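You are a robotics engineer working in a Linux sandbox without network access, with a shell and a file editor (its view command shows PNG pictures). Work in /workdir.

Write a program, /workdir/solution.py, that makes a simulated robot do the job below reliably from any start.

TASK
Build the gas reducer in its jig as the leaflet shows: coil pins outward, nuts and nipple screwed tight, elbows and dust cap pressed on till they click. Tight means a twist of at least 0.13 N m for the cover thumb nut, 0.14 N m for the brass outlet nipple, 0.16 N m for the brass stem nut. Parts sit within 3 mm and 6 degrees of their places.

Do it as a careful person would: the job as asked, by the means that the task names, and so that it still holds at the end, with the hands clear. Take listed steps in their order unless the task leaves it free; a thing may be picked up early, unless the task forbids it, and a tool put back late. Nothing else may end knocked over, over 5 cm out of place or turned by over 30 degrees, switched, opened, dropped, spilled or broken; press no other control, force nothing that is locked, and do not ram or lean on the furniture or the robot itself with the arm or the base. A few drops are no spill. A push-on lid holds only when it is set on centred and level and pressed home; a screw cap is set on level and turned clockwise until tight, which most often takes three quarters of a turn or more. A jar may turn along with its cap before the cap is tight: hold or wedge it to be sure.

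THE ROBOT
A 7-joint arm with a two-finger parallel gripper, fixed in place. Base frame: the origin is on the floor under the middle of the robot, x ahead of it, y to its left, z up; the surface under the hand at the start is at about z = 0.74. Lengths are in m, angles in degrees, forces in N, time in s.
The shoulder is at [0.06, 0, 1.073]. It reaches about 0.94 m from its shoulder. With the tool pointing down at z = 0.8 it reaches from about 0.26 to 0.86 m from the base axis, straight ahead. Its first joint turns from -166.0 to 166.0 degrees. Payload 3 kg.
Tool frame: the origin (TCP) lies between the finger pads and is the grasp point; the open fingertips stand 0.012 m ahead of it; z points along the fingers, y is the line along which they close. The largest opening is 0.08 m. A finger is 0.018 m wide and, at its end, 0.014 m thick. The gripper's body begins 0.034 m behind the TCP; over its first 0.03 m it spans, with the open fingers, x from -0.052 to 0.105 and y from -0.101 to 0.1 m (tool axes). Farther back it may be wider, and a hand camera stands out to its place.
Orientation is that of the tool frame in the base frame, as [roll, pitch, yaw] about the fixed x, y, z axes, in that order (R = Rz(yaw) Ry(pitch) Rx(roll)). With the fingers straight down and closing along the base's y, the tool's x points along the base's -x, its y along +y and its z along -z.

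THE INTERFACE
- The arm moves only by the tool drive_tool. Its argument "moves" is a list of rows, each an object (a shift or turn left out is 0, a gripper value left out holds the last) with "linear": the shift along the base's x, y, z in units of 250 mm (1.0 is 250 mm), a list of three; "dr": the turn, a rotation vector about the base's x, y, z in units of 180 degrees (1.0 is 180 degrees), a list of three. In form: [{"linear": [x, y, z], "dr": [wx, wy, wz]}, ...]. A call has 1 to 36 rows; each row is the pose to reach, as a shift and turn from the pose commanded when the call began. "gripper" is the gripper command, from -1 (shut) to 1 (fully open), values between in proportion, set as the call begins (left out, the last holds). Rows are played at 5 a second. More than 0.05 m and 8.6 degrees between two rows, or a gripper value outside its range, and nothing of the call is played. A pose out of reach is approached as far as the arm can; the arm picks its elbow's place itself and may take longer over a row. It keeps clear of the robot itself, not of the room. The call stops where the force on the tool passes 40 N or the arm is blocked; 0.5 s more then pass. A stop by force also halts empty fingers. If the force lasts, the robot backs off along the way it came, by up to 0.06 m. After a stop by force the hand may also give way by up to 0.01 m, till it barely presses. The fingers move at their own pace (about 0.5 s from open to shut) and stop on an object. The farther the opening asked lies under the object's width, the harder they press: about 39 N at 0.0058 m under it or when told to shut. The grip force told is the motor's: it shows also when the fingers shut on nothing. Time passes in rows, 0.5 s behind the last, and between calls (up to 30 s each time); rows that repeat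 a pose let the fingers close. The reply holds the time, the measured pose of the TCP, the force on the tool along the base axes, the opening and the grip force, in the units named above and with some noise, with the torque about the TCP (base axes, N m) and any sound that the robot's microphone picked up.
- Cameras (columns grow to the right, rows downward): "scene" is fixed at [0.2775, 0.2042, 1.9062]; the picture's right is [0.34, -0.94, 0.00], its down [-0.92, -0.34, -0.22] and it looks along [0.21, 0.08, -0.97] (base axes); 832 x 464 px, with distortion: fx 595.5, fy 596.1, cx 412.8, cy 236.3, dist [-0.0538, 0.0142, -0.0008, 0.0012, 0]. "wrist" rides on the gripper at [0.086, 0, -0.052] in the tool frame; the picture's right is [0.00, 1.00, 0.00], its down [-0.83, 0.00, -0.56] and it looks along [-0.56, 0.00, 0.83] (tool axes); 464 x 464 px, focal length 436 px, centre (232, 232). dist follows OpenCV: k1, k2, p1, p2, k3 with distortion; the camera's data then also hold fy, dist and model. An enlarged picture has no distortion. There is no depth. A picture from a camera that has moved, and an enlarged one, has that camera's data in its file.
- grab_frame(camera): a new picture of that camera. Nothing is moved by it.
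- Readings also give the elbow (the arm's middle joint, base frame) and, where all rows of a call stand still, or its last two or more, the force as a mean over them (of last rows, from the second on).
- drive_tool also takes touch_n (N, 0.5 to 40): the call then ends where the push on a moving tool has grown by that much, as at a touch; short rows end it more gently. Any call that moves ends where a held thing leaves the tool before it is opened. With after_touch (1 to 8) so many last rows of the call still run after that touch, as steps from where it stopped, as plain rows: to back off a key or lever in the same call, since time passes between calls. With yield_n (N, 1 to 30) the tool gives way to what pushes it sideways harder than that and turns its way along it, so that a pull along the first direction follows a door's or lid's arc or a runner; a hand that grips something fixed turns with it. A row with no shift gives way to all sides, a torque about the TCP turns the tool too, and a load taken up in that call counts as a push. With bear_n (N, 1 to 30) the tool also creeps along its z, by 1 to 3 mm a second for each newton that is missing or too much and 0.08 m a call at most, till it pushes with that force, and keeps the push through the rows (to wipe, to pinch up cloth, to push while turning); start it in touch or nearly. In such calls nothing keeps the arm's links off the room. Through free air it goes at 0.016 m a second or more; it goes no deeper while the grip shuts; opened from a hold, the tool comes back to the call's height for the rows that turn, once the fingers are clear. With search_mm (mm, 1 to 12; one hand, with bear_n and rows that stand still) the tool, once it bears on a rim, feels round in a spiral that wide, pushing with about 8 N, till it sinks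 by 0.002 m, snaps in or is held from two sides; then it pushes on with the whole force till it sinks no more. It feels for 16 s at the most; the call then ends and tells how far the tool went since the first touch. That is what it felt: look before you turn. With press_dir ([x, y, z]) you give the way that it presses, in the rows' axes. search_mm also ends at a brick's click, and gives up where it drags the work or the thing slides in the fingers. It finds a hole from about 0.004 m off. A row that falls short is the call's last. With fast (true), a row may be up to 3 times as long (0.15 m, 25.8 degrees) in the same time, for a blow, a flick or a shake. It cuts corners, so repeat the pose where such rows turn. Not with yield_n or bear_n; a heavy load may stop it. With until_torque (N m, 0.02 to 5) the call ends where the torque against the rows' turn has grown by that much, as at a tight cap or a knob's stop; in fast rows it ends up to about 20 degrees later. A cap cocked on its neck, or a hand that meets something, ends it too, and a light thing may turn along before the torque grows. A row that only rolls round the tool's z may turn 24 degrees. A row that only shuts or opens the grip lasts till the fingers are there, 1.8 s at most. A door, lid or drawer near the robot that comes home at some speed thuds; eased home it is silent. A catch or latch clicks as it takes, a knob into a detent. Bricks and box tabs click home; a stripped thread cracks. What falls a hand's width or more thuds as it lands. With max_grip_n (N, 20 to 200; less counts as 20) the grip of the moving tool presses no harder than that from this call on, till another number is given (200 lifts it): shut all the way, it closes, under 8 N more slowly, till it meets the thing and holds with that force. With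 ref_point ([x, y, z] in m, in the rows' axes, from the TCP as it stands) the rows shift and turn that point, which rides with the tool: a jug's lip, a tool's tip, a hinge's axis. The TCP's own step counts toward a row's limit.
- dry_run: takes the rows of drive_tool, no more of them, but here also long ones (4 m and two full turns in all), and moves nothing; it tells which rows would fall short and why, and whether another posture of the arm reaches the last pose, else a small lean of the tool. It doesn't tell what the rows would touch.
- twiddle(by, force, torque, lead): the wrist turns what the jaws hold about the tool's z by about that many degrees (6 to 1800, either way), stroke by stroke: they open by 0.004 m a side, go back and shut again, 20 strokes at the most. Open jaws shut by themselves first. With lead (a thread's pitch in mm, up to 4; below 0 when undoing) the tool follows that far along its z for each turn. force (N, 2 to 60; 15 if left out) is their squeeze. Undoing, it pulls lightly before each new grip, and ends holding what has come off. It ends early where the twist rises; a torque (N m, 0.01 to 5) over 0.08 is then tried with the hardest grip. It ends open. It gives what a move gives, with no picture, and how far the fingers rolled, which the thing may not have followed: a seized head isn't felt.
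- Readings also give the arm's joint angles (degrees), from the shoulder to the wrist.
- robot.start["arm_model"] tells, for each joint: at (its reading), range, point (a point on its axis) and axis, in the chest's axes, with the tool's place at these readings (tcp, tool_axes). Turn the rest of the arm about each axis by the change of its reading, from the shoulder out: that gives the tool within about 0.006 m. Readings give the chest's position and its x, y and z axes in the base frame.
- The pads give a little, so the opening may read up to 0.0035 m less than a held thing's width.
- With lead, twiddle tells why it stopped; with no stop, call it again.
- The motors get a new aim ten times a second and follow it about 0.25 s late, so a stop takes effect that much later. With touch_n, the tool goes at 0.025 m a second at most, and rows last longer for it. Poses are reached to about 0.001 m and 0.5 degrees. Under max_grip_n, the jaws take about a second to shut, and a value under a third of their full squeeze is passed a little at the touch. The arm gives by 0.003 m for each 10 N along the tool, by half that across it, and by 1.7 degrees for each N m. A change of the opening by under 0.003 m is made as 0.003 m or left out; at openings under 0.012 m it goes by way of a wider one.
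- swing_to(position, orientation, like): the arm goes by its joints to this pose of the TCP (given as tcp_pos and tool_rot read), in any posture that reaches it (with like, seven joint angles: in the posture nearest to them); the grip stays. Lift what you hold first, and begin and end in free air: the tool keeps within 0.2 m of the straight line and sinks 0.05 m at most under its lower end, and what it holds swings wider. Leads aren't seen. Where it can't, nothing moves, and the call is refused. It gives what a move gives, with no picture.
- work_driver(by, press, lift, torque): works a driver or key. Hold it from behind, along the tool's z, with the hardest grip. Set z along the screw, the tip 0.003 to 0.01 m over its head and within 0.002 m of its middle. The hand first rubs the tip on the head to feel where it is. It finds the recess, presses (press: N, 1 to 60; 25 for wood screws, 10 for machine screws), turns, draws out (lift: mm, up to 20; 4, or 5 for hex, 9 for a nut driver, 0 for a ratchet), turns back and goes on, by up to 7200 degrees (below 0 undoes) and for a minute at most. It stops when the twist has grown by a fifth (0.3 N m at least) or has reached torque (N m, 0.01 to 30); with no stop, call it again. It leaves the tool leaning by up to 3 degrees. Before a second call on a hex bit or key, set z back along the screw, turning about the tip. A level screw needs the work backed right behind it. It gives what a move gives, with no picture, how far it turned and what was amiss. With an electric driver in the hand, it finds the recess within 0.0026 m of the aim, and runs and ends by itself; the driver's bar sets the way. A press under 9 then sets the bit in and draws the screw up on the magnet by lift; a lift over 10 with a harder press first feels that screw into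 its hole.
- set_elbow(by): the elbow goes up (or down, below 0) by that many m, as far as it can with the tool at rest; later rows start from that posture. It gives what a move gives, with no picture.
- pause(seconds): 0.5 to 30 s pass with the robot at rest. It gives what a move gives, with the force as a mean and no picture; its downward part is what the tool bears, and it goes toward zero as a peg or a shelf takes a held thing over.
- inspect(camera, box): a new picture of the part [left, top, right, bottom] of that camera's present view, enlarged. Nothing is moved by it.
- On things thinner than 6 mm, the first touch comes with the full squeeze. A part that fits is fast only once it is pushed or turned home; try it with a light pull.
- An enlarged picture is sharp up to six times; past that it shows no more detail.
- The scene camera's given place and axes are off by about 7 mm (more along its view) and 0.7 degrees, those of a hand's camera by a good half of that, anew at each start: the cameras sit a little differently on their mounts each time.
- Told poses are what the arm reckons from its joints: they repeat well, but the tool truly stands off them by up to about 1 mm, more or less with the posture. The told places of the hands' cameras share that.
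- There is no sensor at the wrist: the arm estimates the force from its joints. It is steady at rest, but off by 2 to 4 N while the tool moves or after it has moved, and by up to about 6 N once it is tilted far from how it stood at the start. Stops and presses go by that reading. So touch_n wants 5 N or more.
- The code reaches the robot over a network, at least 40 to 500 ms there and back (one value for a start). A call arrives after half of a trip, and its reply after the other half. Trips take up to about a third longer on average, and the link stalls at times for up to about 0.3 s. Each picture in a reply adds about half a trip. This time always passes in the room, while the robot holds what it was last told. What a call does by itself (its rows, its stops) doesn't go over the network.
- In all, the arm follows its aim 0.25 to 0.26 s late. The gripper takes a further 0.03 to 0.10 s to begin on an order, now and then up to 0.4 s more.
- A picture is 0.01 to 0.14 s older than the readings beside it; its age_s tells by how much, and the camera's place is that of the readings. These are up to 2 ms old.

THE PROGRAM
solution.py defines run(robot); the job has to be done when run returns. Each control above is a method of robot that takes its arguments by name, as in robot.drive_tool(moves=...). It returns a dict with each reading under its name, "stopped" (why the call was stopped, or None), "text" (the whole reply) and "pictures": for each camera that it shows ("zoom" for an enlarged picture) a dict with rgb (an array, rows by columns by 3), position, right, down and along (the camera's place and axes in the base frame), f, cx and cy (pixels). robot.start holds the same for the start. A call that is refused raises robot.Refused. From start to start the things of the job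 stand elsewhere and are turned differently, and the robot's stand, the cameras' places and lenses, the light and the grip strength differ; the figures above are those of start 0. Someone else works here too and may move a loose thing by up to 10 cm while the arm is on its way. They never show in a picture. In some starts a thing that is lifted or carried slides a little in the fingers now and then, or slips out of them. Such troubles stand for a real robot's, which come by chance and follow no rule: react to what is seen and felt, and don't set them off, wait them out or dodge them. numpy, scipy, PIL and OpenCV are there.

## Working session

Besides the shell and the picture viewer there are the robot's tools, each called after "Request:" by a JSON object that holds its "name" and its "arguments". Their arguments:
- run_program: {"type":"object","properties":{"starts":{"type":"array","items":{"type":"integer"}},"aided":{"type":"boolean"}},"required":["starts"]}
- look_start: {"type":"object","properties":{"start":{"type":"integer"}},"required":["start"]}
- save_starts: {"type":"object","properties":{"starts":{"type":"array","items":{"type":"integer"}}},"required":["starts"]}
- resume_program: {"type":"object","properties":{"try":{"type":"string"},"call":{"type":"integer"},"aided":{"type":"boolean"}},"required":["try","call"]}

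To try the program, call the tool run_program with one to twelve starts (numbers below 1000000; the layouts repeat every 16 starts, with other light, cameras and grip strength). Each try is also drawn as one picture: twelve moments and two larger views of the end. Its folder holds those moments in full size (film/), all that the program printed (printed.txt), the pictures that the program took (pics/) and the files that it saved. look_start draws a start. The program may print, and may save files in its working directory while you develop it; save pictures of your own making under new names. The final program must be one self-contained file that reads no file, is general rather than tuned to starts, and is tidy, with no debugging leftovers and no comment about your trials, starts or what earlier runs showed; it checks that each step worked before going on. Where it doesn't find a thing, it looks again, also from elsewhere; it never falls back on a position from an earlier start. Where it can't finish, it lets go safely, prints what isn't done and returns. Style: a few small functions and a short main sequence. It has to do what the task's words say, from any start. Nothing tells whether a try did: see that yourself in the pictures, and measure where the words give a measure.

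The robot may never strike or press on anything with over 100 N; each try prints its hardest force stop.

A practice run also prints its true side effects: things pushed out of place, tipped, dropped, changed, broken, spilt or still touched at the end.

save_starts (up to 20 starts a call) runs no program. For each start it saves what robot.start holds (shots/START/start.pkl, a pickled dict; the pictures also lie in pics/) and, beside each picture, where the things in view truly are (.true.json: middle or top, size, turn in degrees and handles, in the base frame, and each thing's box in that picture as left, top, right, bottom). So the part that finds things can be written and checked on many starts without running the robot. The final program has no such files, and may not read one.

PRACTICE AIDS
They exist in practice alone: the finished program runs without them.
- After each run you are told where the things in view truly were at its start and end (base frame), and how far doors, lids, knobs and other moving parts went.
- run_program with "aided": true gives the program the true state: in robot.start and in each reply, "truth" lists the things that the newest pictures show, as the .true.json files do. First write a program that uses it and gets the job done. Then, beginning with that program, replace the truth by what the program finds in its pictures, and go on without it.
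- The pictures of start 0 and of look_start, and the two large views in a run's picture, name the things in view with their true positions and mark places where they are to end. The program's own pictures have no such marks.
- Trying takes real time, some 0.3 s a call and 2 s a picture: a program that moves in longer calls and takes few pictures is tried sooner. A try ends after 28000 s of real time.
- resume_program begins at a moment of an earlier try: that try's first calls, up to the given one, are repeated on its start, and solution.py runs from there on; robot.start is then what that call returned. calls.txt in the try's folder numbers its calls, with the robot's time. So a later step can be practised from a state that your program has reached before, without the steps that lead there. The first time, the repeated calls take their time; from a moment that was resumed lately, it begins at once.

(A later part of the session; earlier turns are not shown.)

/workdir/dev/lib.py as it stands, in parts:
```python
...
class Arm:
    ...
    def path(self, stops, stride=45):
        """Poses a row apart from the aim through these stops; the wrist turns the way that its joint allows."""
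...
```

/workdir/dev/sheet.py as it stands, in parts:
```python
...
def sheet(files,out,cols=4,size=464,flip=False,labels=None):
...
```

```bash
cd /workdir && cat src/c_parts.py src/d_fitting.py
```

```text
# ---------------------------------------------------------------- the parts, the jig and the hand

def barrel(radius, low, high, chamfer=0.0, foot=0.0):
    """The profile of a cylinder with chamfers at its top and its foot; a bore's chamfer is negative."""
    profile = [(radius - foot, low), (radius, low + foot), (radius, high - abs(chamfer)), (radius - chamfer, high)]
    return list(dict.fromkeys(profile))


def lugs(thickness):
    return join(lathe(barrel(9, 0, thickness), barrel(3.4, 0, thickness), x, y) for x, y in STUDS)


def pinches(height, width, headings=range(0, 360, 15), x=0.0):
    """Ways to pinch a part: the pose of the point between the pads, whose y is the closing line, and the width."""
    return [(shift(x, 0, height) @ turn(z=a), width) for a in headings]


@dataclass(eq=False)
class Part:
    """A kind of part. Its frame stands on the middle of its foot, as it sits in the finished reducer."""
    name: str
    shape: Shape
    colour: str
    pinches: list
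    period: int = 15
    lying: list = field(default_factory=list)
    hole: tuple = ()

    def __post_init__(self):
        self.points = self.shape.skin(1.5)
        low, high = self.points.min(0), self.points.max(0)
        self.middle, self.height = (low + high) / 2, high[2]
        self.radius = norm(self.points - self.middle, axis=1).max()


STUDS = [(-53.03, 53.03), (53.03, -53.03), (53.03, 53.03), (-53.03, -53.03)]
ON_SIDE = [turn(y=90)]
BARB = [point for h in (20.8, 26.8, 32.8) for point in [(7.4, h), (8.2, h), (8.2, h + 1.4), (7.4, h + 1.4)]]

NARROW_SPRING = Part('narrow spring', one(Spring(5.95, 17.8, 5, 0.8, 0.57)), 'steel', pinches(13, 13.5), lying=ON_SIDE)
WIDE_SPRING = Part('wide spring', one(Spring(8.55, 20, 4, 0.85, 0.55)), 'steel', pinches(14, 18.8), lying=ON_SIDE)
SEAT = Part('valve seat', lathe(barrel(5, 0, 8.2, 0, 0.8) + barrel(8, 8.2, 17.3, 0.8, 0.8), barrel(2.35, 17.2, 17.3)),
            'brass', pinches(13.5, 16), lying=[turn(y=69), turn(y=90)], hole=(27, -28))
LEVER = Part('lever', block((-39.8, 39.8), (-5.6, 5.6), (0, 8)) + lathe(barrel(2.55, 8, 12, 0.5))
             + lathe(barrel(1.35, -13.2, 13.2)).at(shift(-10, 0, 4) @ turn(x=90)),
             'brass', pinches(4.5, 11.2, (0, 180), x=12), 360)
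GASKET = Part('gasket', lathe(barrel(68, 0, 1.5), barrel(57.5, 0, 1.5)) + lugs(1.5), 'cream',
              [(turn(z=a) @ shift(0, 62.75, 0.75) @ turn(z=flip), 10.5) for a in (0, 90, 180, 270) for flip in (0, 180)], 90)
DIAPHRAGM = Part('diaphragm', lathe(barrel(68, 0, 1.7) + barrel(35.8, 1.7, 2.9) + barrel(6.5, 2.9, 15, 1)) + lugs(1.7),
                 'orange', pinches(10, 13, range(45, 360, 90)), 90)
COVER = Part('cover', lathe(barrel(68, 0, 3.3) + [(60, 3.3)]) + lathe([(60, 3.3), (42, 12), (16, 15.6)]).plain()
             + lathe(barrel(16, 15.6, 27.6, 1.2) + barrel(11.1, 27.6, 28)) + lugs(3.3),
             'black', pinches(22.5, 32, range(45, 360, 90)), 90)
THUMB_NUT = Part('thumb nut', lathe(barrel(7.2, 0, 5) + barrel(10, 5, 16, 0.6, 0.6), barrel(3.3, 0, 16)),
                 'steel', pinches(11, 20), lying=ON_SIDE)
STRAINER = Part('strainer', lathe(barrel(6, 0, 30, 1.1, 1.1)), 'brass', pinches(25, 12), lying=ON_SIDE, hole=(80, -28))
COPPER_WASHER = Part('copper washer', lathe(barrel(12.5, 0, 1.8, 0.4, 0.4), barrel(8.54, 0, 1.8)), 'copper', pinches(0.9, 25))
STEEL_WASHER = Part('steel washer', lathe(barrel(12, 0, 1.8, 0.4, 0.4), barrel(6.33, 0, 1.8)), 'steel', pinches(0.9, 24))
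CAP = Part('dust cap', lathe(barrel(14.5, 0, 21, 0.7) + barrel(14.5, 21, 23.5, 0.7, 0.7)), 'red', pinches(16, 29), lying=ON_SIDE)
NIPPLE = Part('nipple', lathe(barrel(7.85, 0, 11.4, 0, 0.8) + barrel(10.2, 11.4, 19.9) + barrel(7.95, 19.9, 54)
                              + [(8.7, 57), (8.7, 59.5), (7.8, 61.5)], barrel(5.7, 0, 61.5)),
              'brass', pinches(42, 15.9), lying=[turn(y=92)], hole=(-70, 28))
ELBOW = Part('elbow', lathe(barrel(7, 0, 4.5, 0, 0.8) + barrel(7, 6.4, 12) + barrel(11, 12, 42, 2, 2))
             + lathe([(7.4, 8)] + BARB + barrel(7.4, 35, 36, 1), barrel(5.4, 15, 36)).at(shift(z=30) @ turn(y=90)),
             'black', pinches(36, 22, (0, 180)) + pinches(30, 47, (90, 270), x=12.5), 360,
             [turn(y=4) @ turn(x=90), turn(y=4) @ turn(x=-90)], (55, 28))
COIL = Part('coil', block((-20, 20), (-18, 18), (0, 38.9), rounding=3.8) + lathe(barrel(11.5, 38.9, 39), barrel(6.1, 38.9, 39))
            + join(block((-31, -20), span, (28, 28.8)) for span in ((-11, -5), (5, 11))),
            'blue', pinches(30, 36, (0, 180)), 360)
STEM_NUT = Part('stem nut', lathe(barrel(8.2, 0, 5) + barrel(12, 5, 16, 0.6, 0.6), barrel(4.3, 0, 16)),
                'brass', pinches(11, 24), lying=ON_SIDE)

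JIG = join([
    block((-124.7, 124.7), (-131, 89.7), (0, 5.35)),
    lathe(barrel(68, 6, 56, 0.6), barrel(57.9, 24, 56)), lathe(barrel(58, 6, 24)).plain(),
    lathe(barrel(4.4, 24, 34, 1.2), x=30), lathe(barrel(10, 24, 33, 0.6), barrel(5.2, 24, 33, -0.8), x=-32),
    lathe(barrel(17, 6, 42.1, 0.6) + barrel(10.93, 42.1, 54, 0.55), barrel(6.3, 42, 54, -1), x=94),
    lathe(barrel(16.6, 31, 47.5, 0.3), barrel(8.3, 31, 46, -0.8) + barrel(13, 46, 47.5), y=-98),
    lathe(barrel(5.8, 46, 83.2, 1.9) + barrel(4, 83.2, 94.8, 1), x=-102),
    *(lathe(barrel(13.95, 31, 46, 0.57), barrel(7.3, 31, 46, -1), x, -98) for x in (-46, 46)),
    *(lathe(barrel(8.85, 10, 56, 0.5) + barrel(3, 56, 70.4, 1), (), x, y) for x, y in STUDS),
    *(lathe(barrel(6.4, 6, 6.75), (), x, y) for x in (-110, 110) for y in (-117, 75)),
    *(block(x, y, z) for y in ((-11.8, -6.8), (6.8, 11.8)) for x, z in
      [((-15.9, -4.1), (24, 43.9)), ((-15.9, -13.3), (43.9, 52.85)), ((-6.7, -4.1), (43.9, 52.85))]),
    (block((-61, 61), (-113, -63), (6, 31)) + block((-124, -60), (-22, 22), (6, 46)) + block((60, 80), (-12, 12), (6, 31))
     + join(lathe(barrel(4.8, 6, 11), (), x, y) for x in (-110, 110) for y in (-117, 75))
     + block((-75, 75), (-112, -88), (6, 17)) + block((-30, 30), (-127, -116), (6, 17))
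     + block((-116, -91), (-35, 35), (6, 17))).plain()])

COPPER_PEG, STEEL_PEG = shift(-80, -28, 29), shift(-27, -28, 29)
RACK = join([block((-110, 110), (-55, 55), (0, 20)),
             lathe(barrel(10, 20, 29) + barrel(8, 29, 33.3, 0.7), (), -80, -28),
             lathe(barrel(8, 20, 29) + barrel(5.8, 29, 33.3, 0.7), (), -27, -28),
             *(lathe(barrel(r, 19.9, 20), (), x, y) for r, x, y in
               [(5.35, 27, -28), (6.35, 80, -28), (8.35, -70, 28), (7.35, -5, 28), (7.35, 55, 28)])])
LEAFLET = block((-213, 213), (0, 310), (-1, 0)).at(turn(x=60))

PALM = join([block((-18, 18), (-101, 101), (-70, -34)), block((-27, 27), (-101, 101), (-110, -70)),
             block((-52, 80), (-14, 14), (-85, -62)), block((-52, -18), (-14, 14), (-62, -46)),
             block((-11, 11), (-15, 15), (-12, 12)).at(shift(92, 0, -66) @ turn(y=-34)), lathe(barrel(50, -270, -110))])
FINGER = block((-9, 9), (0, 14), (-10, 12.7)) + block((-11, 11), (0, 24), (-35, -10))


def fingers(gap):
    return FINGER.at(shift(y=gap / 2)) + FINGER.at(turn(z=180) @ shift(y=gap / 2))


@functools.cache
def hand_points(gap):
    return np.vstack([PALM.skin(6), fingers(gap).skin(3)])


# ---------------------------------------------------------------- fitting shapes to pictures

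class View:
    """A picture with its camera. `told` is the camera's pose as reported, `pose` the corrected one."""

    def __init__(self, picture, correction=np.eye(4)):
        self.picture, self.correction, self.rgb, self.f = picture, correction, picture['rgb'], picture['f']
        self.centre = np.array([picture['cx'], picture['cy']]) - 0.5
        self.size = np.array(self.rgb.shape[1::-1])
        axes = np.stack([picture['right'], picture['down'], picture['along']], 1)
        self.told = shift(*1000 * np.array(picture['position']))
        self.told[:3, :3] = Rotation.from_matrix(axes).as_matrix()
        self.pose = self.told @ correction
        self.log = np.log(self.rgb.astype(np.float32) + 12)
        smooth = cv2.GaussianBlur(self.log, (0, 0), 1.1)
        self.slopes = [cv2.Sobel(smooth, -1, 1 - k, k, scale=1 / 8) for k in (0, 1)]
        self.noise = max(0.004, 3 * float(np.median(norm(self.slopes[0], axis=2))))

    def coarser(self, point, scale):
        """The same view with at most that many pixels to a millimetre at this point."""
        size = int(self.size[0] * min(1, scale * apply(inv(self.pose), point)[2] / self.f))
        lens = {key: self.picture[key] * size / self.size[0] for key in ('f', 'cx', 'cy')}
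        rgb = cv2.resize(self.rgb, (size, size), interpolation=cv2.INTER_AREA)
        return View({**self.picture, **lens, 'rgb': rgb}, self.correction)

    def edginess(self):
        """For eight directions, how surely an edge runs across that direction at each pixel."""
        grid = np.stack(np.meshgrid(*map(np.arange, self.size)), -1)
        contrast = np.array([self.contrast(grid, way[:2]) for way in ring(1, 0, 16)[:8]], np.float32)
        return contrast ** 2 / (contrast ** 2 + 6)

    def pixels(self, points):
        """Projects points that are given in the camera's axes."""
        return self.centre + self.f * points[..., :2] / np.maximum(points[..., 2:], 1)

    def project(self, points):
        return self.pixels(apply(inv(self.pose), points))

    def shows(self, pixels, border=3):
        return ((pixels > border) & (pixels < self.size - 1 - border)).all(-1)

    def on_level(self, pixels, z):
        """The points at height z that these pixels look at."""
        flat = (np.asarray(pixels, float) - self.centre) / self.f
        rays = flat @ self.pose[:3, :2].T + self.pose[:3, 2]
        return self.pose[:3, 3] + rays * (z - self.pose[2, 3]) / rays[..., 2:]

    def contrast(self, pixels, normals):
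        """How steeply the colour changes at these pixels along these normals, in units of the grain."""
        grid = pixels.astype(np.float32)
        dx, dy = (cv2.remap(s, grid[..., 0], grid[..., 1], cv2.INTER_LINEAR) for s in self.slopes)
        across = norm(dx * normals[..., :1] + dy * normals[..., 1:], axis=-1)
        aside = norm(dx * normals[..., 1:] - dy * normals[..., :1], axis=-1)
        return np.maximum(across - aside, 0) / self.noise

    def outline(self, points, tangents):
        """Pixels and unit normals of edge points that are given in the camera's axes."""
        pixels = self.pixels(points)
        way = unit(self.pixels(points + 0.1 * tangents) - pixels)
        return pixels, way[..., ::-1] * (1, -1)

    def visible(self, shape, seen):
        """The edge points and tangents of a shape that show when it has the pose `seen` in the camera's axes."""
        eye = inv(seen)[:3, 3]
        points, tangents = shape.edges(eye)
        keep = self.shows(self.pixels(apply(seen, points)))
        if keep.any():
            keep[keep] = ~shape.hides(points[keep], eye)
        return points[keep], tangents[keep]


def edge_marks(view, shape, seen, reach):
    """For each visible edge point: its pixel, its normal, and the picture's edges within reach along that."""
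    points, tangents = view.visible(shape, seen)
    if len(points) < 8:
        return None
    pixels, normals = view.outline(apply(seen, points), tangents @ seen[:3, :3].T)
    scale = view.f / apply(seen, points)[:, 2].mean()
    span = int(np.ceil(max(3.0, reach * scale)))
    steps = np.arange(-span, span + 1)
    line = pixels[:, None] + steps[:, None] * normals[:, None]
    profile = sum(view.contrast(line + side * normals[:, None, ::-1] * (1, -1), normals[:, None])
                  for side in (-1.5, 0, 1.5)) / 3
    before, here, after = profile[:, :-2], profile[:, 1:-1], profile[:, 2:]
    peak = (here > before) & (here >= after) & (here > 0.7)
    offsets = steps[1:-1] + peak * 0.5 * (after - before) / np.maximum(2 * here - before - after, 1e-6)
    return points, pixels, normals, offsets, peak * here ** 2 / (here ** 2 + 4), scale


def fit(sights, spread, widths=(1.0, 0.6, 0.35, 0.2, 0.12)):
    """Finds the numbers x that lay shapes on their pictures; returns them and the share of edges that match.

    A sight is (view, shape, seen), with seen(x) the shape's pose in the camera's axes. `spread` is how far each
    number is expected to lie from zero, and `widths` how far the edges may be off in each round.
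    """
    x, prior = np.zeros(len(spread)), np.diag(1 / np.square(spread))
    for width in widths:
        terms = []
        for view, shape, seen in sights:
            marks = edge_marks(view, shape, seen(x), 2.5 * width)
            if marks:
                points, pixels, normals, offsets, weights, scale = marks
                moved = [view.pixels(apply(seen(x + d), points)) - pixels for d in 0.01 * np.eye(len(x))]
                slope = np.einsum('kni,ni->nk', moved, normals) / 0.01
                terms.append((slope, offsets, weights, max(0.7, width * scale)))
        if not terms:
            return x, 0.0
        step = np.zeros(len(x))
        for _ in range(8):
            matrix, vector, matched = prior.copy(), -prior @ x, []
            for slope, offsets, weights, blur in terms:
                pull = weights * np.exp(-0.5 * ((offsets - (slope @ step)[:, None]) / blur) ** 2)
                matched.append(pull.max(1))
                pull /= (pull.sum(1, keepdims=True) + 0.15) * (2 * blur) ** 2
                matrix += slope.T @ (slope * pull.sum(1, keepdims=True))
                vector += slope.T @ (pull * offsets).sum(1)
            step = np.linalg.solve(matrix, vector)
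        x = x + step
    return x, float(np.concatenate(matched).mean())


def slide(maps, layers, pixels, reach):
    """The mean of the maps under these pixels, for every shift of them within reach."""
    padded = np.pad(maps, ((0, 0), (reach, reach), (reach, reach)))
    windows = np.lib.stride_tricks.sliding_window_view(padded, (2 * reach + 1,) * 2, (1, 2))
    columns, rows = np.round(pixels).astype(int).T
    return windows[layers, rows, columns].mean(0)


def scan(view, shape, poses, middle, reach, others=Shape()):
    """Slides a shape level from each of these poses over the picture; returns (score, pose), the best first."""
    found = []
    for pose in poses:
        seen, centre = inv(view.pose) @ pose, apply(pose, middle)
        points, tangents = view.visible(shape + others.plain().at(inv(pose)), seen)
        if len(points) > 20:
            pixels, normals = view.outline(apply(seen, points), tangents @ seen[:3, :3].T)
            span = int(reach * view.f / apply(seen, middle)[2]) + 1
            score = slide(view.edginess, np.round(heading(normals.T) / 22.5).astype(int) % 8, pixels, span)
            step = np.array(np.unravel_index(score.argmax(), score.shape))[::-1] - span
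            found.append((score.max(), shift(*view.on_level(view.project(centre) + step, centre[2]) - centre) @ pose))
    return sorted(found, key=lambda pair: -pair[0])
```

```bash
cd /workdir && cat src/e_arm.py src/f_bench.py src/g_work.py
```

```text
# ---------------------------------------------------------------- the arm

SHOULDER = np.array([60.0, 0.0, 1073.0])
TWIST = -45
STEP = 8.4


def azimuth(pose):
    return heading(pose[:3, 3] - SHOULDER)


def strain(tool):
    """How awkward a tool pose is for the arm with its elbow up: under 1 is easy, 10 or more out of the question."""
    tip, point = tool[:3, 3], tool[:3, 2]
    ahead = out = unit((tip - SHOULDER) * (1, 1, 0))
    for _ in range(4):
        wrist = tip - 207 * point - 88 * out - SHOULDER
        reach, ahead = norm(wrist), unit(wrist * (1, 1, 0))
        bend = np.arccos(np.clip((reach ** 2 + 392.8 ** 2 - 326.6 ** 2) / (2 * 392.8 * reach), -1, 1))
        slope = np.arcsin(wrist[2] / reach) - bend - np.radians(12.1)
        forearm = ahead * np.cos(slope) + (0, 0, np.sin(slope))
        level = unit(np.cross(point, (-ahead[1], ahead[0], 0)))
        out = unit(forearm - (forearm @ point) * point)
        out *= np.sign(out @ level + 0.2)
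    roll, flex = angle(out, level), angle(forearm, point) * np.sign(out @ forearm)
    spin = np.degrees(np.arctan2(out @ tool[:3, 1], -out @ tool[:3, 0]))
    shares = [(reach - 660) / 45, (300 - reach) / 90, -flex / 30, (flex - 100) / 50, (roll - 20) / 85,
              (35 - flex) * roll / 1200, (abs(wrap(spin - TWIST)) - 60) / 85]
    return 10 * sum(max(share, 0) ** 4 for share in shares)


class Arm:
    """The robot in this program's units. `pose` is the tool's measured pose and `aim` the commanded one."""

    def __init__(self, robot):
        self.robot, self.correction = robot, np.eye(4)
        self.read(robot.start)
        self.mount = inv(self.pose) @ self.view().told

    def read(self, reply):
        self.pose = shift(*1000 * np.array(reply['tcp_pos']))
        self.pose[:3, :3] = Rotation.from_euler('xyz', reply['tool_rot'], degrees=True).as_matrix()
        self.aim, self.gap, self.joints = self.pose, 1000 * reply['finger_gap'], reply['joint angles']
        return reply

    def rows(self, poses):
        return [{'linear': ((pose - self.aim)[:3, 3] / 250).tolist(), 'dr': (turn_of(pose @ inv(self.aim)) / 180).tolist()}
                for pose in poses]

    def drive(self, poses, gap=None, **options):
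        """Plays poses as rows, in as many calls as it takes; returns the last reply."""
        if gap is not None:
            options['gripper'] = float(np.clip(gap / 40 - 1, -1, 1))
        for start in range(0, len(poses), 20):
            some = poses[start:start + 20]
            reply = self.read(self.robot.drive_tool(moves=self.rows(some), **options))
            if reply['stopped']:
                break
            off = self.pose @ inv(some[-1])
            if norm((self.pose - some[-1])[:3, 3]) < 3 and 'bear_n' not in options:
                self.aim = shift(*0.25 * (self.pose - some[-1])[:3, 3]) @ some[-1]
                self.aim[:3, :3] = turn(*0.25 * turn_of(off))[:3, :3] @ some[-1][:3, :3]
        return reply

    def path(self, stops, stride=45):
        """Poses a row apart from the aim through these stops; the wrist turns the way that its joint allows."""
        poses, last = [], self.aim
        twist = self.joints[6] + wrap(azimuth(last) - leaning(last)[0] - self.joints[6])
        for stop in stops:
            a, b = np.append(last[:3, 3], leaning(last)), np.append(stop[:3, 3], leaning(stop))
            swing, spin = wrap(azimuth(stop) - azimuth(last)), wrap(b[3] - a[3])
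            if abs(spin) > 10 and abs(twist + swing - spin - TWIST) > 180:
                spin += 360 * np.sign(twist + swing - spin - TWIST)
            b[3], twist, last = a[3] + spin, twist + swing - spin, stop
            count = int(max(norm((b - a)[:3]) / stride, np.abs(b - a)[3:].sum() / STEP)) + 1
            poses += [shift(*p[:3]) @ downward(*p[3:]) for p in np.linspace(a, b, count + 1)[1:]]
        return poses

    def go(self, *stops, stride=45, rest=2, **options):
        poses = self.path(stops, stride)
        reply = self.drive(poses + poses[-1:] * rest, **options)
        if reply['stopped']:
            raise Trouble(f'the arm was stopped: {reply["stopped"]}')

    def feel(self, goal, force=8, stride=5):
        """Goes to the goal or till something is touched; returns how far it stayed short."""
        self.drive(self.path([goal], stride), touch_n=force)
        return norm((self.pose - goal)[:3, 3])

    def grip(self, gap, **options):
        self.drive([self.aim] * 2, gap, **options)

    def reaches(self, stops):
        poses = self.path(stops)
        poses = poses[::-1][::len(poses) // 30 + 1][::-1]
        return 'every row is in reach' in self.robot.dry_run(moves=self.rows(poses))['text']

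    def relax(self):
        """Brings the elbow back up when it has drifted to the side."""
        if max(abs(self.joints[2]), abs(self.joints[4])) > 30:
            self.read(self.robot.set_elbow(by=0.2))

    def camera(self):
        return self.pose @ self.mount @ self.correction

    def view(self, centre=None, radius=0.0):
        """A picture from the wrist camera, enlarged around a point if one is given."""
        if centre is None:
            return View(self.robot.grab_frame(camera='wrist')['pictures']['wrist'], self.correction)
        x, y, depth = apply(inv(self.camera()), centre)
        half = np.clip(436 * radius / depth, 40, 232)
        u, v = np.clip(232 + 436 * np.array([x, y]) / depth, half, 464 - half)
        reply = self.robot.inspect(camera='wrist', box=[float(n) for n in (u - half, v - half, u + half, v + half)])
        return View(reply['pictures']['zoom'], self.correction)


# ---------------------------------------------------------------- what is where, and how the hand gets there

@dataclass(eq=False)
class Thing:
    """One part at its pose."""
    part: Part
    pose: np.ndarray
    fitted: bool = False

    def shape(self):
        return self.part.shape.at(self.pose)

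    def middle(self):
        return apply(self.pose, self.part.middle)


class Relief:
    """The height of whatever stands on each square millimetre of the bench."""

    def __init__(self, heights):
        self.heights = heights

    @staticmethod
    def cells(points):
        return tuple(np.clip(np.round(points[:, :2]).astype(int) + 1200, 0, 2399).T)

    def plus(self, points):
        heights = self.heights.copy()
        for offset in ring(1.2, 0, 6):
            np.maximum.at(heights, self.cells(points + offset), points[:, 2].astype(np.float32))
        return Relief(heights)

    def clearance(self, pose, points):
        points = apply(pose, points)
        return float((points[:, 2] - self.heights[self.cells(points)]).min())


@dataclass
class Carry:
    """A way to move a thing: the tool's pose for taking it, the thing's width there, and the pose to give it."""
    tool: np.ndarray
    width: float
    target: np.ndarray


def raised(pose, by):
    return shift(z=by) @ pose


def opening(width):
    return int(min(width + 7, 80))


def grasps(thing):
    """Tool poses that have one of the thing's pinching points in the middle of the pads."""
    for pinch, width in thing.part.pinches:
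        frame = thing.pose @ pinch
        if abs(frame[2, 1]) < 0.15:
            level = downward(heading(frame[:3, 1]) - 90, 0, np.degrees(np.arcsin(frame[2, 1])))
            for pitch in (0, 12, -12, 24, -24, 36, -36, 50, 56):
                yield shift(*frame[:3, 3]) @ level @ turn(y=pitch) @ shift(z=-3), width


def carries(thing, targets, relief, lean):
    """All ways to bring the thing to one of the targets with the tool leaning at most so much there, best first."""
    ways, here = [], relief.plus(thing.shape().skin(1.2))
    for tool, width in grasps(thing):
        points, pinch = hand_points(opening(width)), apply(tool, (0, 0, 3))
        tool = raised(tool, max(0, 1 - here.clearance(tool, points)))
        effort = strain(tool) + abs(leaning(tool)[1]) / 20
        if effort > 12 or apply(inv(tool), pinch)[2] > 11.5:
            continue
        for target in targets:
            moved = target @ inv(thing.pose)
            if angle((moved @ tool)[:3, 2], (0, 0, -1)) > lean or (there := strain(moved @ tool)) > 10:
                continue
            higher = inv(moved) @ raised(moved @ tool, max(0, 1 - relief.clearance(moved @ tool, points)))
            x, _, z = apply(inv(higher), pinch)
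            if abs(x) < 8 and z < 11.5 and min(here.clearance(higher, points), relief.clearance(moved @ higher, points)) > 0.5:
                spin = abs(wrap(leaning(moved @ tool)[0] - leaning(tool)[0]))
                ways.append((effort + there + np.hypot(x, z - 3) / 4 + spin / 200, Carry(higher, width, target)))
    return [way for _, way in sorted(ways, key=lambda pair: pair[0])]


def route(arm, goal, relief, load=np.empty((0, 3))):
    """Stops that lead to the goal: straight up, across with the tool upright, and straight down."""
    def upright(pose):
        out = (pose[:3, 3] - SHOULDER) * (1, 1, 0)
        return shift(*pose[:3, 3] - unit(out) * max(0, norm(out) - 750)) @ downward(leaning(pose)[0])

    stops = [arm.aim, upright(arm.aim), upright(goal), goal]
    points = np.vstack([hand_points(80)[::3], load])
    top = max(pose[2, 3] - relief.clearance(pose, points) + 25 for pose in arm.path(stops, 15))
    ends = [max(top, pose[2, 3]) for pose in (arm.aim, arm.aim, goal, goal)]
    return [raised(stop, z - stop[2, 3]) for stop, z in zip(stops, ends)] + [goal]


# ---------------------------------------------------------------- handling parts

def measure(view, shape, pose, frame, spread, others=Shape()):
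    """Fits a shape near its pose; `spread` holds for shifts along and turns about the axes of the frame."""
    scene, camera = shape + others.plain().at(inv(pose)), inv(view.pose)
    first = min(max(spread[:3]), 3)
    x, match = fit([(view, scene, lambda x: camera @ frame @ nudge(x) @ inv(frame) @ pose)], spread,
                   [w for w in (2.5, 1.6, 1.0, 0.6, 0.35, 0.2, 0.12) if w <= first])
    return frame @ nudge(x) @ inv(frame) @ pose, match


class Bench:
    def __init__(self, arm, jig, rack, ground):
        self.arm, self.jig, self.rack, self.ground, self.things = arm, jig, rack, ground, []

    def shapes(self, without=None):
        return JIG.at(self.jig) + RACK.at(self.rack) + join(t.shape() for t in self.things if t is not without)

    def relief(self, without=None):
        return self.ground.plus(self.shapes(without).skin(1.2))

    def hiding(self, without):
        return self.shapes(without) + fingers(self.arm.gap).at(self.arm.pose)

    def travel(self, goal, relief, load=np.empty((0, 3)), gap=None):
        self.arm.go(*route(self.arm, goal, relief, load), gap=gap)

    def examine(self, thing, spread):
        view = self.arm.view(thing.middle(), thing.part.radius + 6)
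        if isinstance(thing.part.shape.solids[0][0], Spring):
            found = scan(view.coarser(thing.middle(), 4), thing.part.shape, [thing.pose @ turn(z=a) for a in range(0, 360, 20)], thing.part.middle, 3, self.hiding(thing))
            print([round(float(f[0]), 2) for f in found]); thing.pose = found[0][1]
        thing.pose, match = measure(view, thing.part.shape, thing.pose, shift(*thing.middle()), spread, self.hiding(thing))
        return match

    def hover(self, tool, thing, relief):
        pose = tool @ shift(z=-30 - thing.part.radius)
        return raised(pose, max(0, 8 - relief.clearance(pose, hand_points(80))))

    def take(self, thing, carry, relief):
        arm, before = self.arm, thing.middle()
        self.travel(self.hover(carry.tool, thing, relief), relief, gap=80)
        self.examine(thing, (2, 2, 0.05, 0.01, 0.01, 3))
        tool = shift(*thing.middle() - before) @ carry.tool
        arm.go(raised(tool, 25), gap=opening(carry.width), rest=0)
        if arm.feel(tool) > 2:
            raise Trouble(f'the fingers met something on the way to the {thing.part.name}')
        held = inv(arm.pose) @ thing.pose
        arm.grip(0)
        if not -5 < arm.gap - carry.width < 2:
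            raise Trouble(f'the fingers missed the {thing.part.name}')
        return held

    def bring(self, thing, held, target, relief):
        arm, part = self.arm, thing.part
        above = 6 - relief.clearance(target, part.points)
        self.travel(raised(target @ inv(held), above), relief, apply(held, part.points))
        middle = apply(held, part.middle)
        view = arm.view(apply(arm.pose, middle), part.radius + 6)
        pose, match = measure(view, part.shape, arm.pose @ held, arm.pose, (1, 1, 0.5, 1, 2, 1), fingers(arm.gap).at(arm.pose))
        return inv(arm.pose) @ pose, above
```

```bash
cd /workdir && cat dev/hooks.py dev/t1.py dev/t1a.py dev/t1b.py dev/t2.py dev/tools.py dev/sheet.py dev/build.sh; ls runs; ls runs/012_start2 | head -30
```

```text
# ======== dev hooks
import pickle, time
np.set_printoptions(precision=2, suppress=True, linewidth=200)
_n=[0]
def _overlay(view,shape,pose,im,col):
    seen=inv(view.pose)@pose
    p,t=view.visible(shape,seen)
    if len(p):
      for u in view.pixels(apply(seen,p)): cv2.circle(im,tuple(np.round(u*8).astype(int)),8,col,-1,cv2.LINE_AA,3)
_measure=measure
def measure(view,shape,pose,frame,spread,others=Shape()):
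    out,m=_measure(view,shape,pose,frame,spread,others)
    _n[0]+=1; D=inv(frame)@out@inv(pose)@frame
    print(f'  m{_n[0]} d',D[:3,3],turn_of(D),'match',round(m,2))
    im=np.clip(view.rgb[...,::-1]*1.3,0,255).astype(np.uint8); _overlay(view,shape+others.plain().at(inv(out)),out,im,(0,255,255))
    cv2.imwrite(f'm{_n[0]:03d}.jpg',im)
    return out,m
class Spy:
    def __init__(s,r): s.r=r; s.start=r.start; s.Refused=r.Refused
    def __getattr__(s,name):
        def call(**k):
            r=getattr(s.r,name)(**k)
            if name not in('inspect','grab_frame','dry_run'):
                extra=[l for l in r['text'].split('\n') if l.split(':')[0] not in('time','tcp_pos','tool_rot','contact_force','wrist_torque','finger_gap','gripper_force','joint angles','elbow',"joints allow a turn about the tool's z of",'chest position','chest axes','mean force')]
                extra=list(dict.fromkeys(extra)); o={a:(round(b,2) if isinstance(b,float) else b) for a,b in k.items() if a!='moves'}
                if extra or o or VERBOSE: print('   ',name[:5],o,'t',r['time'],np.array(r['tcp_pos'])*1000,'F',r['contact_force'],'gap',round(r['finger_gap']*1000,1),r['gripper_force'],'j',np.round(r['joint angles']).astype(int),' | '.join(e[:230].replace('the force on the tool changed by as much as was asked; the commanded pose now lies on the row\'s line, as far along as the tool got','TOUCH') for e in extra))
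            return r
        return call
VERBOSE=False

def quiet(f):
    def run(robot):
        import sys,io,traceback
        out=sys.stdout; log=open('log.txt','w'); sys.stdout=log
        try: f(robot)
        except Exception: traceback.print_exc(file=log); print(traceback.format_exc()[-300:],file=out)
        finally: sys.stdout=out; log.close()
    return run

def setup(robot):
    arm=Arm(Spy(robot)); arm.correction=nudge([1.59,-0.91,-4.85,0.16,-0.03,0.01])
    jig=shift(494.8,424.5,740)@turn(z=-45)
    rack=shift(636.8,266.8,740)@turn(z=-44)@shift(80,28)
    ground=Relief(np.full((2400,2400),740,np.float32)).plus(LEAFLET.at(jig@shift(-4,181,10)@turn(z=-11.6)).skin(1.5))
    b=Bench(arm,jig,rack,ground)
    up=lambda x,y,yaw=0,z=0: shift(x,y,740+z)@turn(z=yaw)
    lie=lambda x,y,z,yaw,t=90: shift(x,y,740+z)@turn(z=yaw)@turn(y=t)
    b.things=[Thing(*a) for a in [(SEAT,up(690,-11)),(NARROW_SPRING,up(505,212,70)),(WIDE_SPRING,up(541,250,120)),(LEVER,up(605.8,79.7,160.4)),(GASKET,up(220.7,483.9,-35,12)),(DIAPHRAGM,up(341,605.6,-47.8)),(COVER,up(162.3,707.3,-62.2)),
      (STRAINER,lie(642.5,410.6,6,45)),(COIL,up(460,168.6,7)),(CAP,up(494.7,112.9)),(STEM_NUT,up(901,149)),(THUMB_NUT,up(389.2,231.5)),(THUMB_NUT,up(760,-52)),(THUMB_NUT,up(707,59)),(THUMB_NUT,up(553,161)),
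      (NIPPLE,lie(355.6,255.5,10,77,92)),(COPPER_WASHER,rack@COPPER_PEG),(STEEL_WASHER,rack@STEEL_PEG)]]
    return arm,b
def put(b,part,at,drop=0,deeper=1.5,release=True):
    arm=b.arm; print('==',part.name)
    thing=next(t for t in b.things if t.part is part and not t.fitted)
    relief=b.relief(thing); goal=b.jig@at
    t0=time.time(); P0=thing.pose
    ways=carries(thing,[raised(goal@turn(z=a),drop) for a in range(0,360,part.period)],relief,3); c=ways[0]
    print(' ways',len(ways),round(time.time()-t0,1),'lean',leaning(c.tool),'held',(inv(c.tool)@thing.pose)[:3,3],'yaw there',leaning(c.target@inv(thing.pose)@c.tool)[0])
    held=b.take(thing,c,relief)
    if part.period==15: c.target=c.target@inv(inv(c.tool)@P0)@held@shift(*-(inv(inv(c.tool)@P0)@held)[:3,3])
    held,above=b.bring(thing,held,c.target,relief)
    if part.period==15: c.target=min((c.target@turn(z=a) for a in range(360)),key=lambda t:norm(turn_of(t@inv(arm.pose@held))))
    tool=c.target@inv(held)
    arm.go(raised(tool,above-4.5)); print(' off',(arm.pose@held-c.target)[:3,3],turn_of(arm.pose@inv(tool)))
    short=arm.feel(raised(tool,-deeper),stride=3); print(' placed',(inv(b.jig)@arm.pose@held)[:3,3])
    thing.pose,thing.fitted=arm.pose@held,True
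    if release: leave(b,thing,c,c.target@shift(z=-drop))
    return thing,c
def leave(b,thing,c,goal):
    arm=b.arm
    arm.grip(opening(c.width)); thing.pose=goal
    arm.go(raised(arm.aim,30+thing.part.radius),rest=0); arm.go(arm.aim,gap=80)
    b.examine(thing,(1.5,1.5,1.5,3,3,3)); print(' final',(inv(b.jig)@thing.pose)[:3,3])
    arm.relax()
@quiet
def run(robot):
    arm,b=setup(robot)
    put(b,NARROW_SPRING,shift(30,0,24))
    put(b,SEAT,shift(-32,0,24.8))
    put(b,LEVER,shift(0,0,42))
    put(b,GASKET,shift(0,0,56),3.5,0)
    put(b,DIAPHRAGM,shift(0,0,57.5))
    put(b,WIDE_SPRING,shift(0,0,60.4))
    put(b,COVER,shift(0,0,59.2))
    t,c=put(b,THUMB_NUT,shift(*STUDS[0],62.5),release=False)
    arm.read(arm.robot.twiddle(by=1800,force=15,torque=.2,lead=1))
    leave(b,t,c,c.target)
def screw(arm,width,pitch,torque):
    arm.go(raised(arm.aim,-1),rest=0)
    for stroke in range(12):
        room=112-arm.joints[6]; base=arm.aim
        r=arm.drive([base]*3+[base@turn(z=a) for a in steps_between(0,room,23.5)[1:]],0,until_torque=0.1)
        print('  z',(arm.pose)[2,3]-740,r['wrist_torque'])
        if r['stopped']: break
        base=arm.aim@shift(z=pitch*room/360)
        arm.drive([base]*2+[base@turn(z=-a) for a in steps_between(0,arm.joints[6]+200,23.5)[1:]],width+6)
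    r=arm.read(arm.robot.twiddle(by=180,force=15,torque=torque,lead=pitch)); print(r['wrist_torque'])
def done(b,*items):
    for part,at in items:
        t=next(t for t in b.things if t.part is part and not t.fitted); t.pose,t.fitted=b.jig@at,True
    return t
FIRST=[(NARROW_SPRING,shift(30,0,24)),(SEAT,shift(-32,0,24.8)),(LEVER,shift(0,0,42)),(GASKET,shift(0,0,56)),(DIAPHRAGM,shift(0,0,57.5)),(WIDE_SPRING,shift(0,0,60.4)),(COVER,shift(0,0,59.2)),(THUMB_NUT,shift(*STUDS[0],62.5))]
def stand(b,thing,target,deeper=1.5,drop=0):
    arm=b.arm; relief=b.relief(thing); P0=thing.pose; print('== stand',thing.part.name)
    ways=carries(thing,[target@turn(z=a) for a in range(0,360,15)],relief,45); c=ways[0]
    print(' ways',len(ways),'lean',leaning(c.tool),leaning(c.target@inv(thing.pose)@c.tool),'held',(inv(c.tool)@thing.pose)[:3,3])
    held=b.take(thing,c,relief)
    held,above=b.bring(thing,held,c.target,relief)
    tool=c.target@inv(held)
    arm.go(raised(tool,above-4.5)); print(' off',(arm.pose@held-c.target)[:3,3],turn_of(arm.pose@inv(tool)))
    short=arm.feel(raised(tool,-deeper),stride=3); print(' placed',(inv(c.target)@arm.pose@held)[:3,3])
    arm.grip(opening(c.width)); thing.pose=c.target@shift(z=-drop)
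    arm.go(raised(arm.aim@shift(z=-20),10),rest=0)
    b.travel(shift(*thing.middle())@shift(z=40+thing.part.radius)@downward(leaning(arm.aim)[0]),b.relief(),gap=80)
    b.examine(thing,(1.5,1.5,3,3,3,3)); print(' final',(inv(c.target)@thing.pose)[:3,3])
@quiet
def run(robot):
    arm,b=setup(robot); t=done(b,*FIRST)
    screw(arm,20,1,.2)
    leave(b,t,Carry(0,20,0),t.pose)
    put(b,COPPER_WASHER,shift(0,-98,46),3,0)
    t,c=put(b,CAP,shift(94,0,42.1),release=False)
    r=arm.drive([arm.aim]*12,bear_n=25)
    leave(b,t,c,t.pose)
    put(b,COIL,shift(-102,0,46))
    put(b,STEEL_WASHER,shift(-102,0,85),3,0)
@quiet
def run(robot):
    arm=Arm(Spy(robot)); out=[]
    arm.go(shift(*arm.pose[:2,3],1070)@downward(0))
    a0=azimuth(arm.pose)
    for r,pitch,azs in ((480,30,range(-45,100,35)),(640,15,range(95,-56,-25))):
        for az in azs:
            pose=shift(60,0,1060)@turn(z=az)@shift(r-60)@downward(0,pitch)
            arm.go(pose)
            full=robot.grab_frame(camera='wrist')['pictures']['wrist']
            out.append(full); print(az,r,arm.joints,strain(pose))
    pickle.dump(out,open('sweep.pkl','wb'))
import sys,pickle; sys.path.insert(0,'/workdir/dev')
from lib import *
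from sheet import sheet
def mosaic_view(path,n=4,corr=np.eye(4)):
    d=pickle.load(open(path,'rb')); t=d['tiles']; c=dict(t[n+1]); c['cx']=c['cy']=232*n
    c['rgb']=np.vstack([np.hstack([t[j*n+i]['rgb'] for i in range(n)]) for j in range(n)]); return View(c,corr)
def overlay(view,shape,seen,s=1,gain=1.3,im=None,col=(0,255,255)):
    if im is None:
        im=np.clip(view.rgb[...,::-1]*gain,0,255).astype(np.uint8); im=cv2.resize(im,None,fx=s,fy=s,interpolation=cv2.INTER_CUBIC)
    p,t=view.visible(shape,seen)
    if len(p):
      for u in view.pixels(apply(seen,p)): cv2.circle(im,tuple(np.round(((u+.5)*s-.5)*8).astype(int)),9,col,-1,cv2.LINE_AA,3)
    return im
def dimfit(views,make,D,seen,spread,widths,free=None,sig=1.0,x0=None):
    """make(D)->shape (or list per view); seen(i,x)->pose in camera."""
    keys=[k for k in D if free is None or k in free]; D0=dict(D); n=len(spread)
    x=np.zeros(n+len(keys)); 
    if x0 is not None: x[:n]=x0
    prior=np.diag(1/np.square(list(spread)+[sig]*len(keys)))
    cur=lambda x:{**D0,**{k:D0[k]+x[n+j] for j,k in enumerate(keys)}}
    for width in widths:
        terms=[]; shapes=[make(cur(x+d)) for d in 1e-3*np.eye(len(x))[n:]]; shape=make(cur(x))
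        for i,v in enumerate(views):
            S=seen(i,x[:n]); eye=inv(S)[:3,3]; P,T=shape.edges(eye)
            m=edge_marks(v,shape,S,2.5*width)
            if not m: continue
            pts,pix,nor,off,w,sc=m
            keep=v.shows(v.pixels(apply(S,P))); keep[keep]=~shape.hides(P[keep],eye)
            mv=[v.pixels(apply(seen(i,x[:n]+d),pts))-pix for d in 1e-3*np.eye(n)]
            for sh in shapes:
                Q=sh.edges(eye)[0]
                mv.append(v.pixels(apply(S,Q[keep]))-pix if len(Q)==len(P) else 0*pix)
            terms.append((np.einsum('kni,ni->nk',mv,nor)/1e-3,off,w,max(.7,width*sc)))
        step=np.zeros(len(x))
        for _ in range(8):
            A,b,M=prior.copy(),-prior@x,[]
            for J,off,w,bl in terms:
                pull=w*np.exp(-.5*((off-(J@step)[:,None])/bl)**2); M.append(pull.max(1).mean())
                pull/=(pull.sum(1,keepdims=True)+.15)*(2*bl)**2
                A+=J.T@(J*pull.sum(1,keepdims=True)); b+=J.T@(pull*off).sum(1)
            step=np.linalg.solve(A,b)
        x=x+step
    print('match',np.round(M,2),'x',np.round(x[:n],2))
    sd=np.sqrt(np.diag(np.linalg.inv(A)))[n:]
    print(', '.join(f'{k}={v:.2f}'+('?' if k in keys and sd[keys.index(k)]>.1 else '') for k,v in cur(x).items()))
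    return x[:n],cur(x)
import sys,cv2,numpy as np
def sheet(files,out,cols=4,size=464,flip=False,labels=None):
    ims=[]
    for n,f in enumerate(files):
        im=cv2.imread(f) if isinstance(f,str) else f
        if im is None: im=np.zeros((size,size,3),np.uint8)
        s=size/max(im.shape[:2]); im=cv2.resize(im,None,fx=s,fy=s,interpolation=cv2.INTER_AREA if s<1 else cv2.INTER_CUBIC)
        if flip: im=im[::-1,::-1]
        c=np.zeros((size,size,3),np.uint8); c[:im.shape[0],:im.shape[1]]=im[:size,:size]
        t=labels[n] if labels else (f.split('/')[-1][:-4] if isinstance(f,str) else str(n))
        cv2.putText(c,t,(3,14),0,.5,(0,255,255),1); ims.append(c)
    while len(ims)%cols: ims.append(np.zeros_like(ims[0]))
    cv2.imwrite(out,np.vstack([np.hstack(ims[i:i+cols]) for i in range(0,len(ims),cols)]))
if __name__=='__main__':
    sheet(sys.argv[4:],sys.argv[1],int(sys.argv[2]),int(sys.argv[3]))
#!/bin/bash
# usage: build.sh [extra files appended]
cd /workdir; cat src/*.py > dev/lib.py; cat dev/lib.py "$@" > solution.py
002_start0
003_start0
004_start0
005_start0
006_start3
007_start3
008_start0
009_start0
010_start0
011_start0
012_start2
012_start5
012_start6
012_start7
013_start0
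calls.txt
film
film.png
log.txt
pics
printed.txt
solution.py
sweep.pkl
```

View /workdir/start0/pics/000_scene.png

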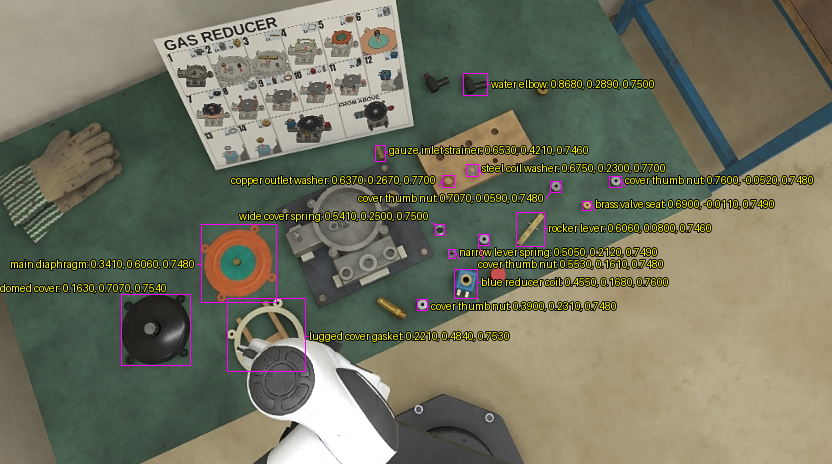

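```bash
cd /workdir && cat > dev/sw.py <<'E'
import sys,pickle; sys.path.insert(0,'/workdir/dev')
from tools import *
for s in (2,7):
    P=pickle.load(open(f'runs/012_start{s}/sweep.pkl','rb'))
    sheet([p['rgb'][...,::-1].copy() for p in P],f'pics/sw{s}.png',4,400)
E
python dev/sw.py; cat shots/2/pics/000_scene.true.json | head -c 2500; tail -30 runs/012_start2/calls.txt
```

```text
{"time_s": 0.0, "things": [{"name": "brass valve seat", "centre": [0.359, 0.154, 0.749], "size": [0.016, 0.016, 0.018], "yaw": -170.0, "tilt": 0, "foot_top_z": [0.74, 0.758], "box": [521, 290, 529, 298]}, {"name": "narrow lever spring", "centre": [0.437, 0.114, 0.749], "size": [0.014, 0.014, 0.018], "yaw": -119.0, "tilt": 0, "foot_top_z": [0.74, 0.758], "box": [549, 261, 558, 269]}, {"name": "rocker lever", "centre": [0.545, 0.031, 0.746], "size": [0.08, 0.026, 0.012], "yaw": -58.0, "tilt": 0, "foot_top_z": [0.74, 0.752], "box": [584, 224, 623, 239]}, {"name": "lugged cover gasket", "centre": [0.197, 0.54, 0.753], "size": [0.136, 0.136, 0.002], "yaw": -55.0, "tilt": 0, "foot_top_z": [0.752, 0.753], "box": [278, 272, 352, 347]}, {"name": "main diaphragm", "centre": [0.314, 0.674, 0.748], "size": [0.136, 0.136, 0.016], "yaw": -45.0, "tilt": 0, "foot_top_z": [0.74, 0.756], "box": [240, 202, 314, 275]}, {"name": "wide cover spring", "centre": [0.644, 0.038, 0.75], "size": [0.019, 0.019, 0.02], "yaw": -3.0, "tilt": 0, "foot_top_z": [0.74, 0.76], "box": [606, 184, 615, 195]}, {"name": "domed cover", "centre": [0.129, 0.746, 0.754], "size": [0.136, 0.136, 0.028], "yaw": -147.0, "tilt": 0, "foot_top_z": [0.74, 0.768], "box": [174, 273, 242, 345]}, {"name": "copper outlet washer", "centre": [0.532, 0.245, 0.77], "size": [0.025, 0.025, 0.002], "yaw": -36.0, "tilt": 0, "foot_top_z": [0.769, 0.771],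 "box": [499, 196, 511, 207]}, {"name": "gauze inlet strainer", "centre": [0.669, 0.074, 0.755], "size": [0.012, 0.012, 0.03], "yaw": 63.0, "tilt": 0, "foot_top_z": [0.74, 0.77], "box": [593, 168, 602, 178]}, {"name": "blue reducer coil", "centre": [0.274, 0.289, 0.76], "size": [0.036, 0.051, 0.04], "yaw": 82.0, "tilt": 0, "foot_top_z": [0.74, 0.779], "box": [434, 298, 460, 329]}, {"name": "steel coil washer", "centre": [0.574, 0.214, 0.77], "size": [0.024, 0.024, 0.002], "yaw": -36.0, "tilt": 0, "foot_top_z": [0.769, 0.771], "box": [520, 184, 531, 194]}, {"name": "cover thumb nut", "centre": [0.601, 0.096, 0.748], "size": [0.02, 0.02, 0.016], "yaw": -137.0, "tilt": 0, "foot_top_z": [0.74, 0.756], "box": [575, 193, 586, 203]}, {"name": "cover thumb nut", "centre": [0.622, -0.01, 0.748], "size": [0.02, 0.02, 0.016], "yaw": 82.0, "tilt": 0, "foot_top_z": [0.74, 0.756]}, {"name": "cover thumb nut", "centre": [0.729, 0.133, 0.748], "size": [0.02, 0.02, 0.016], "yaw": 38.0, "tilt": 0, "foot_top_z": [0.74, 0.756], "box": [572, 138, 582, 148]}, {"name": "cover thumb nut", "centre"1 0.1 s grab_frame
2 1.2 s drive_tool
3 4.2 s drive_tool
4 4.2 s grab_frame
5 6.4 s drive_tool
6 6.5 s grab_frame
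7 8.6 s drive_tool
8 8.7 s grab_frame
9 10.8 s drive_tool
10 10.9 s grab_frame
11 13.1 s drive_tool
12 13.1 s grab_frame
13 14.8 s drive_tool
14 14.9 s grab_frame
15 17.1 s drive_tool
16 17.1 s grab_frame
17 19.4 s drive_tool
18 19.5 s grab_frame
19 21.6 s drive_tool
20 21.7 s grab_frame
21 23.9 s drive_tool
22 23.9 s grab_frame
23 26.1 s drive_tool
24 26.1 s grab_frame
25 28.3 s drive_tool
26 28.3 s grab_frame
```

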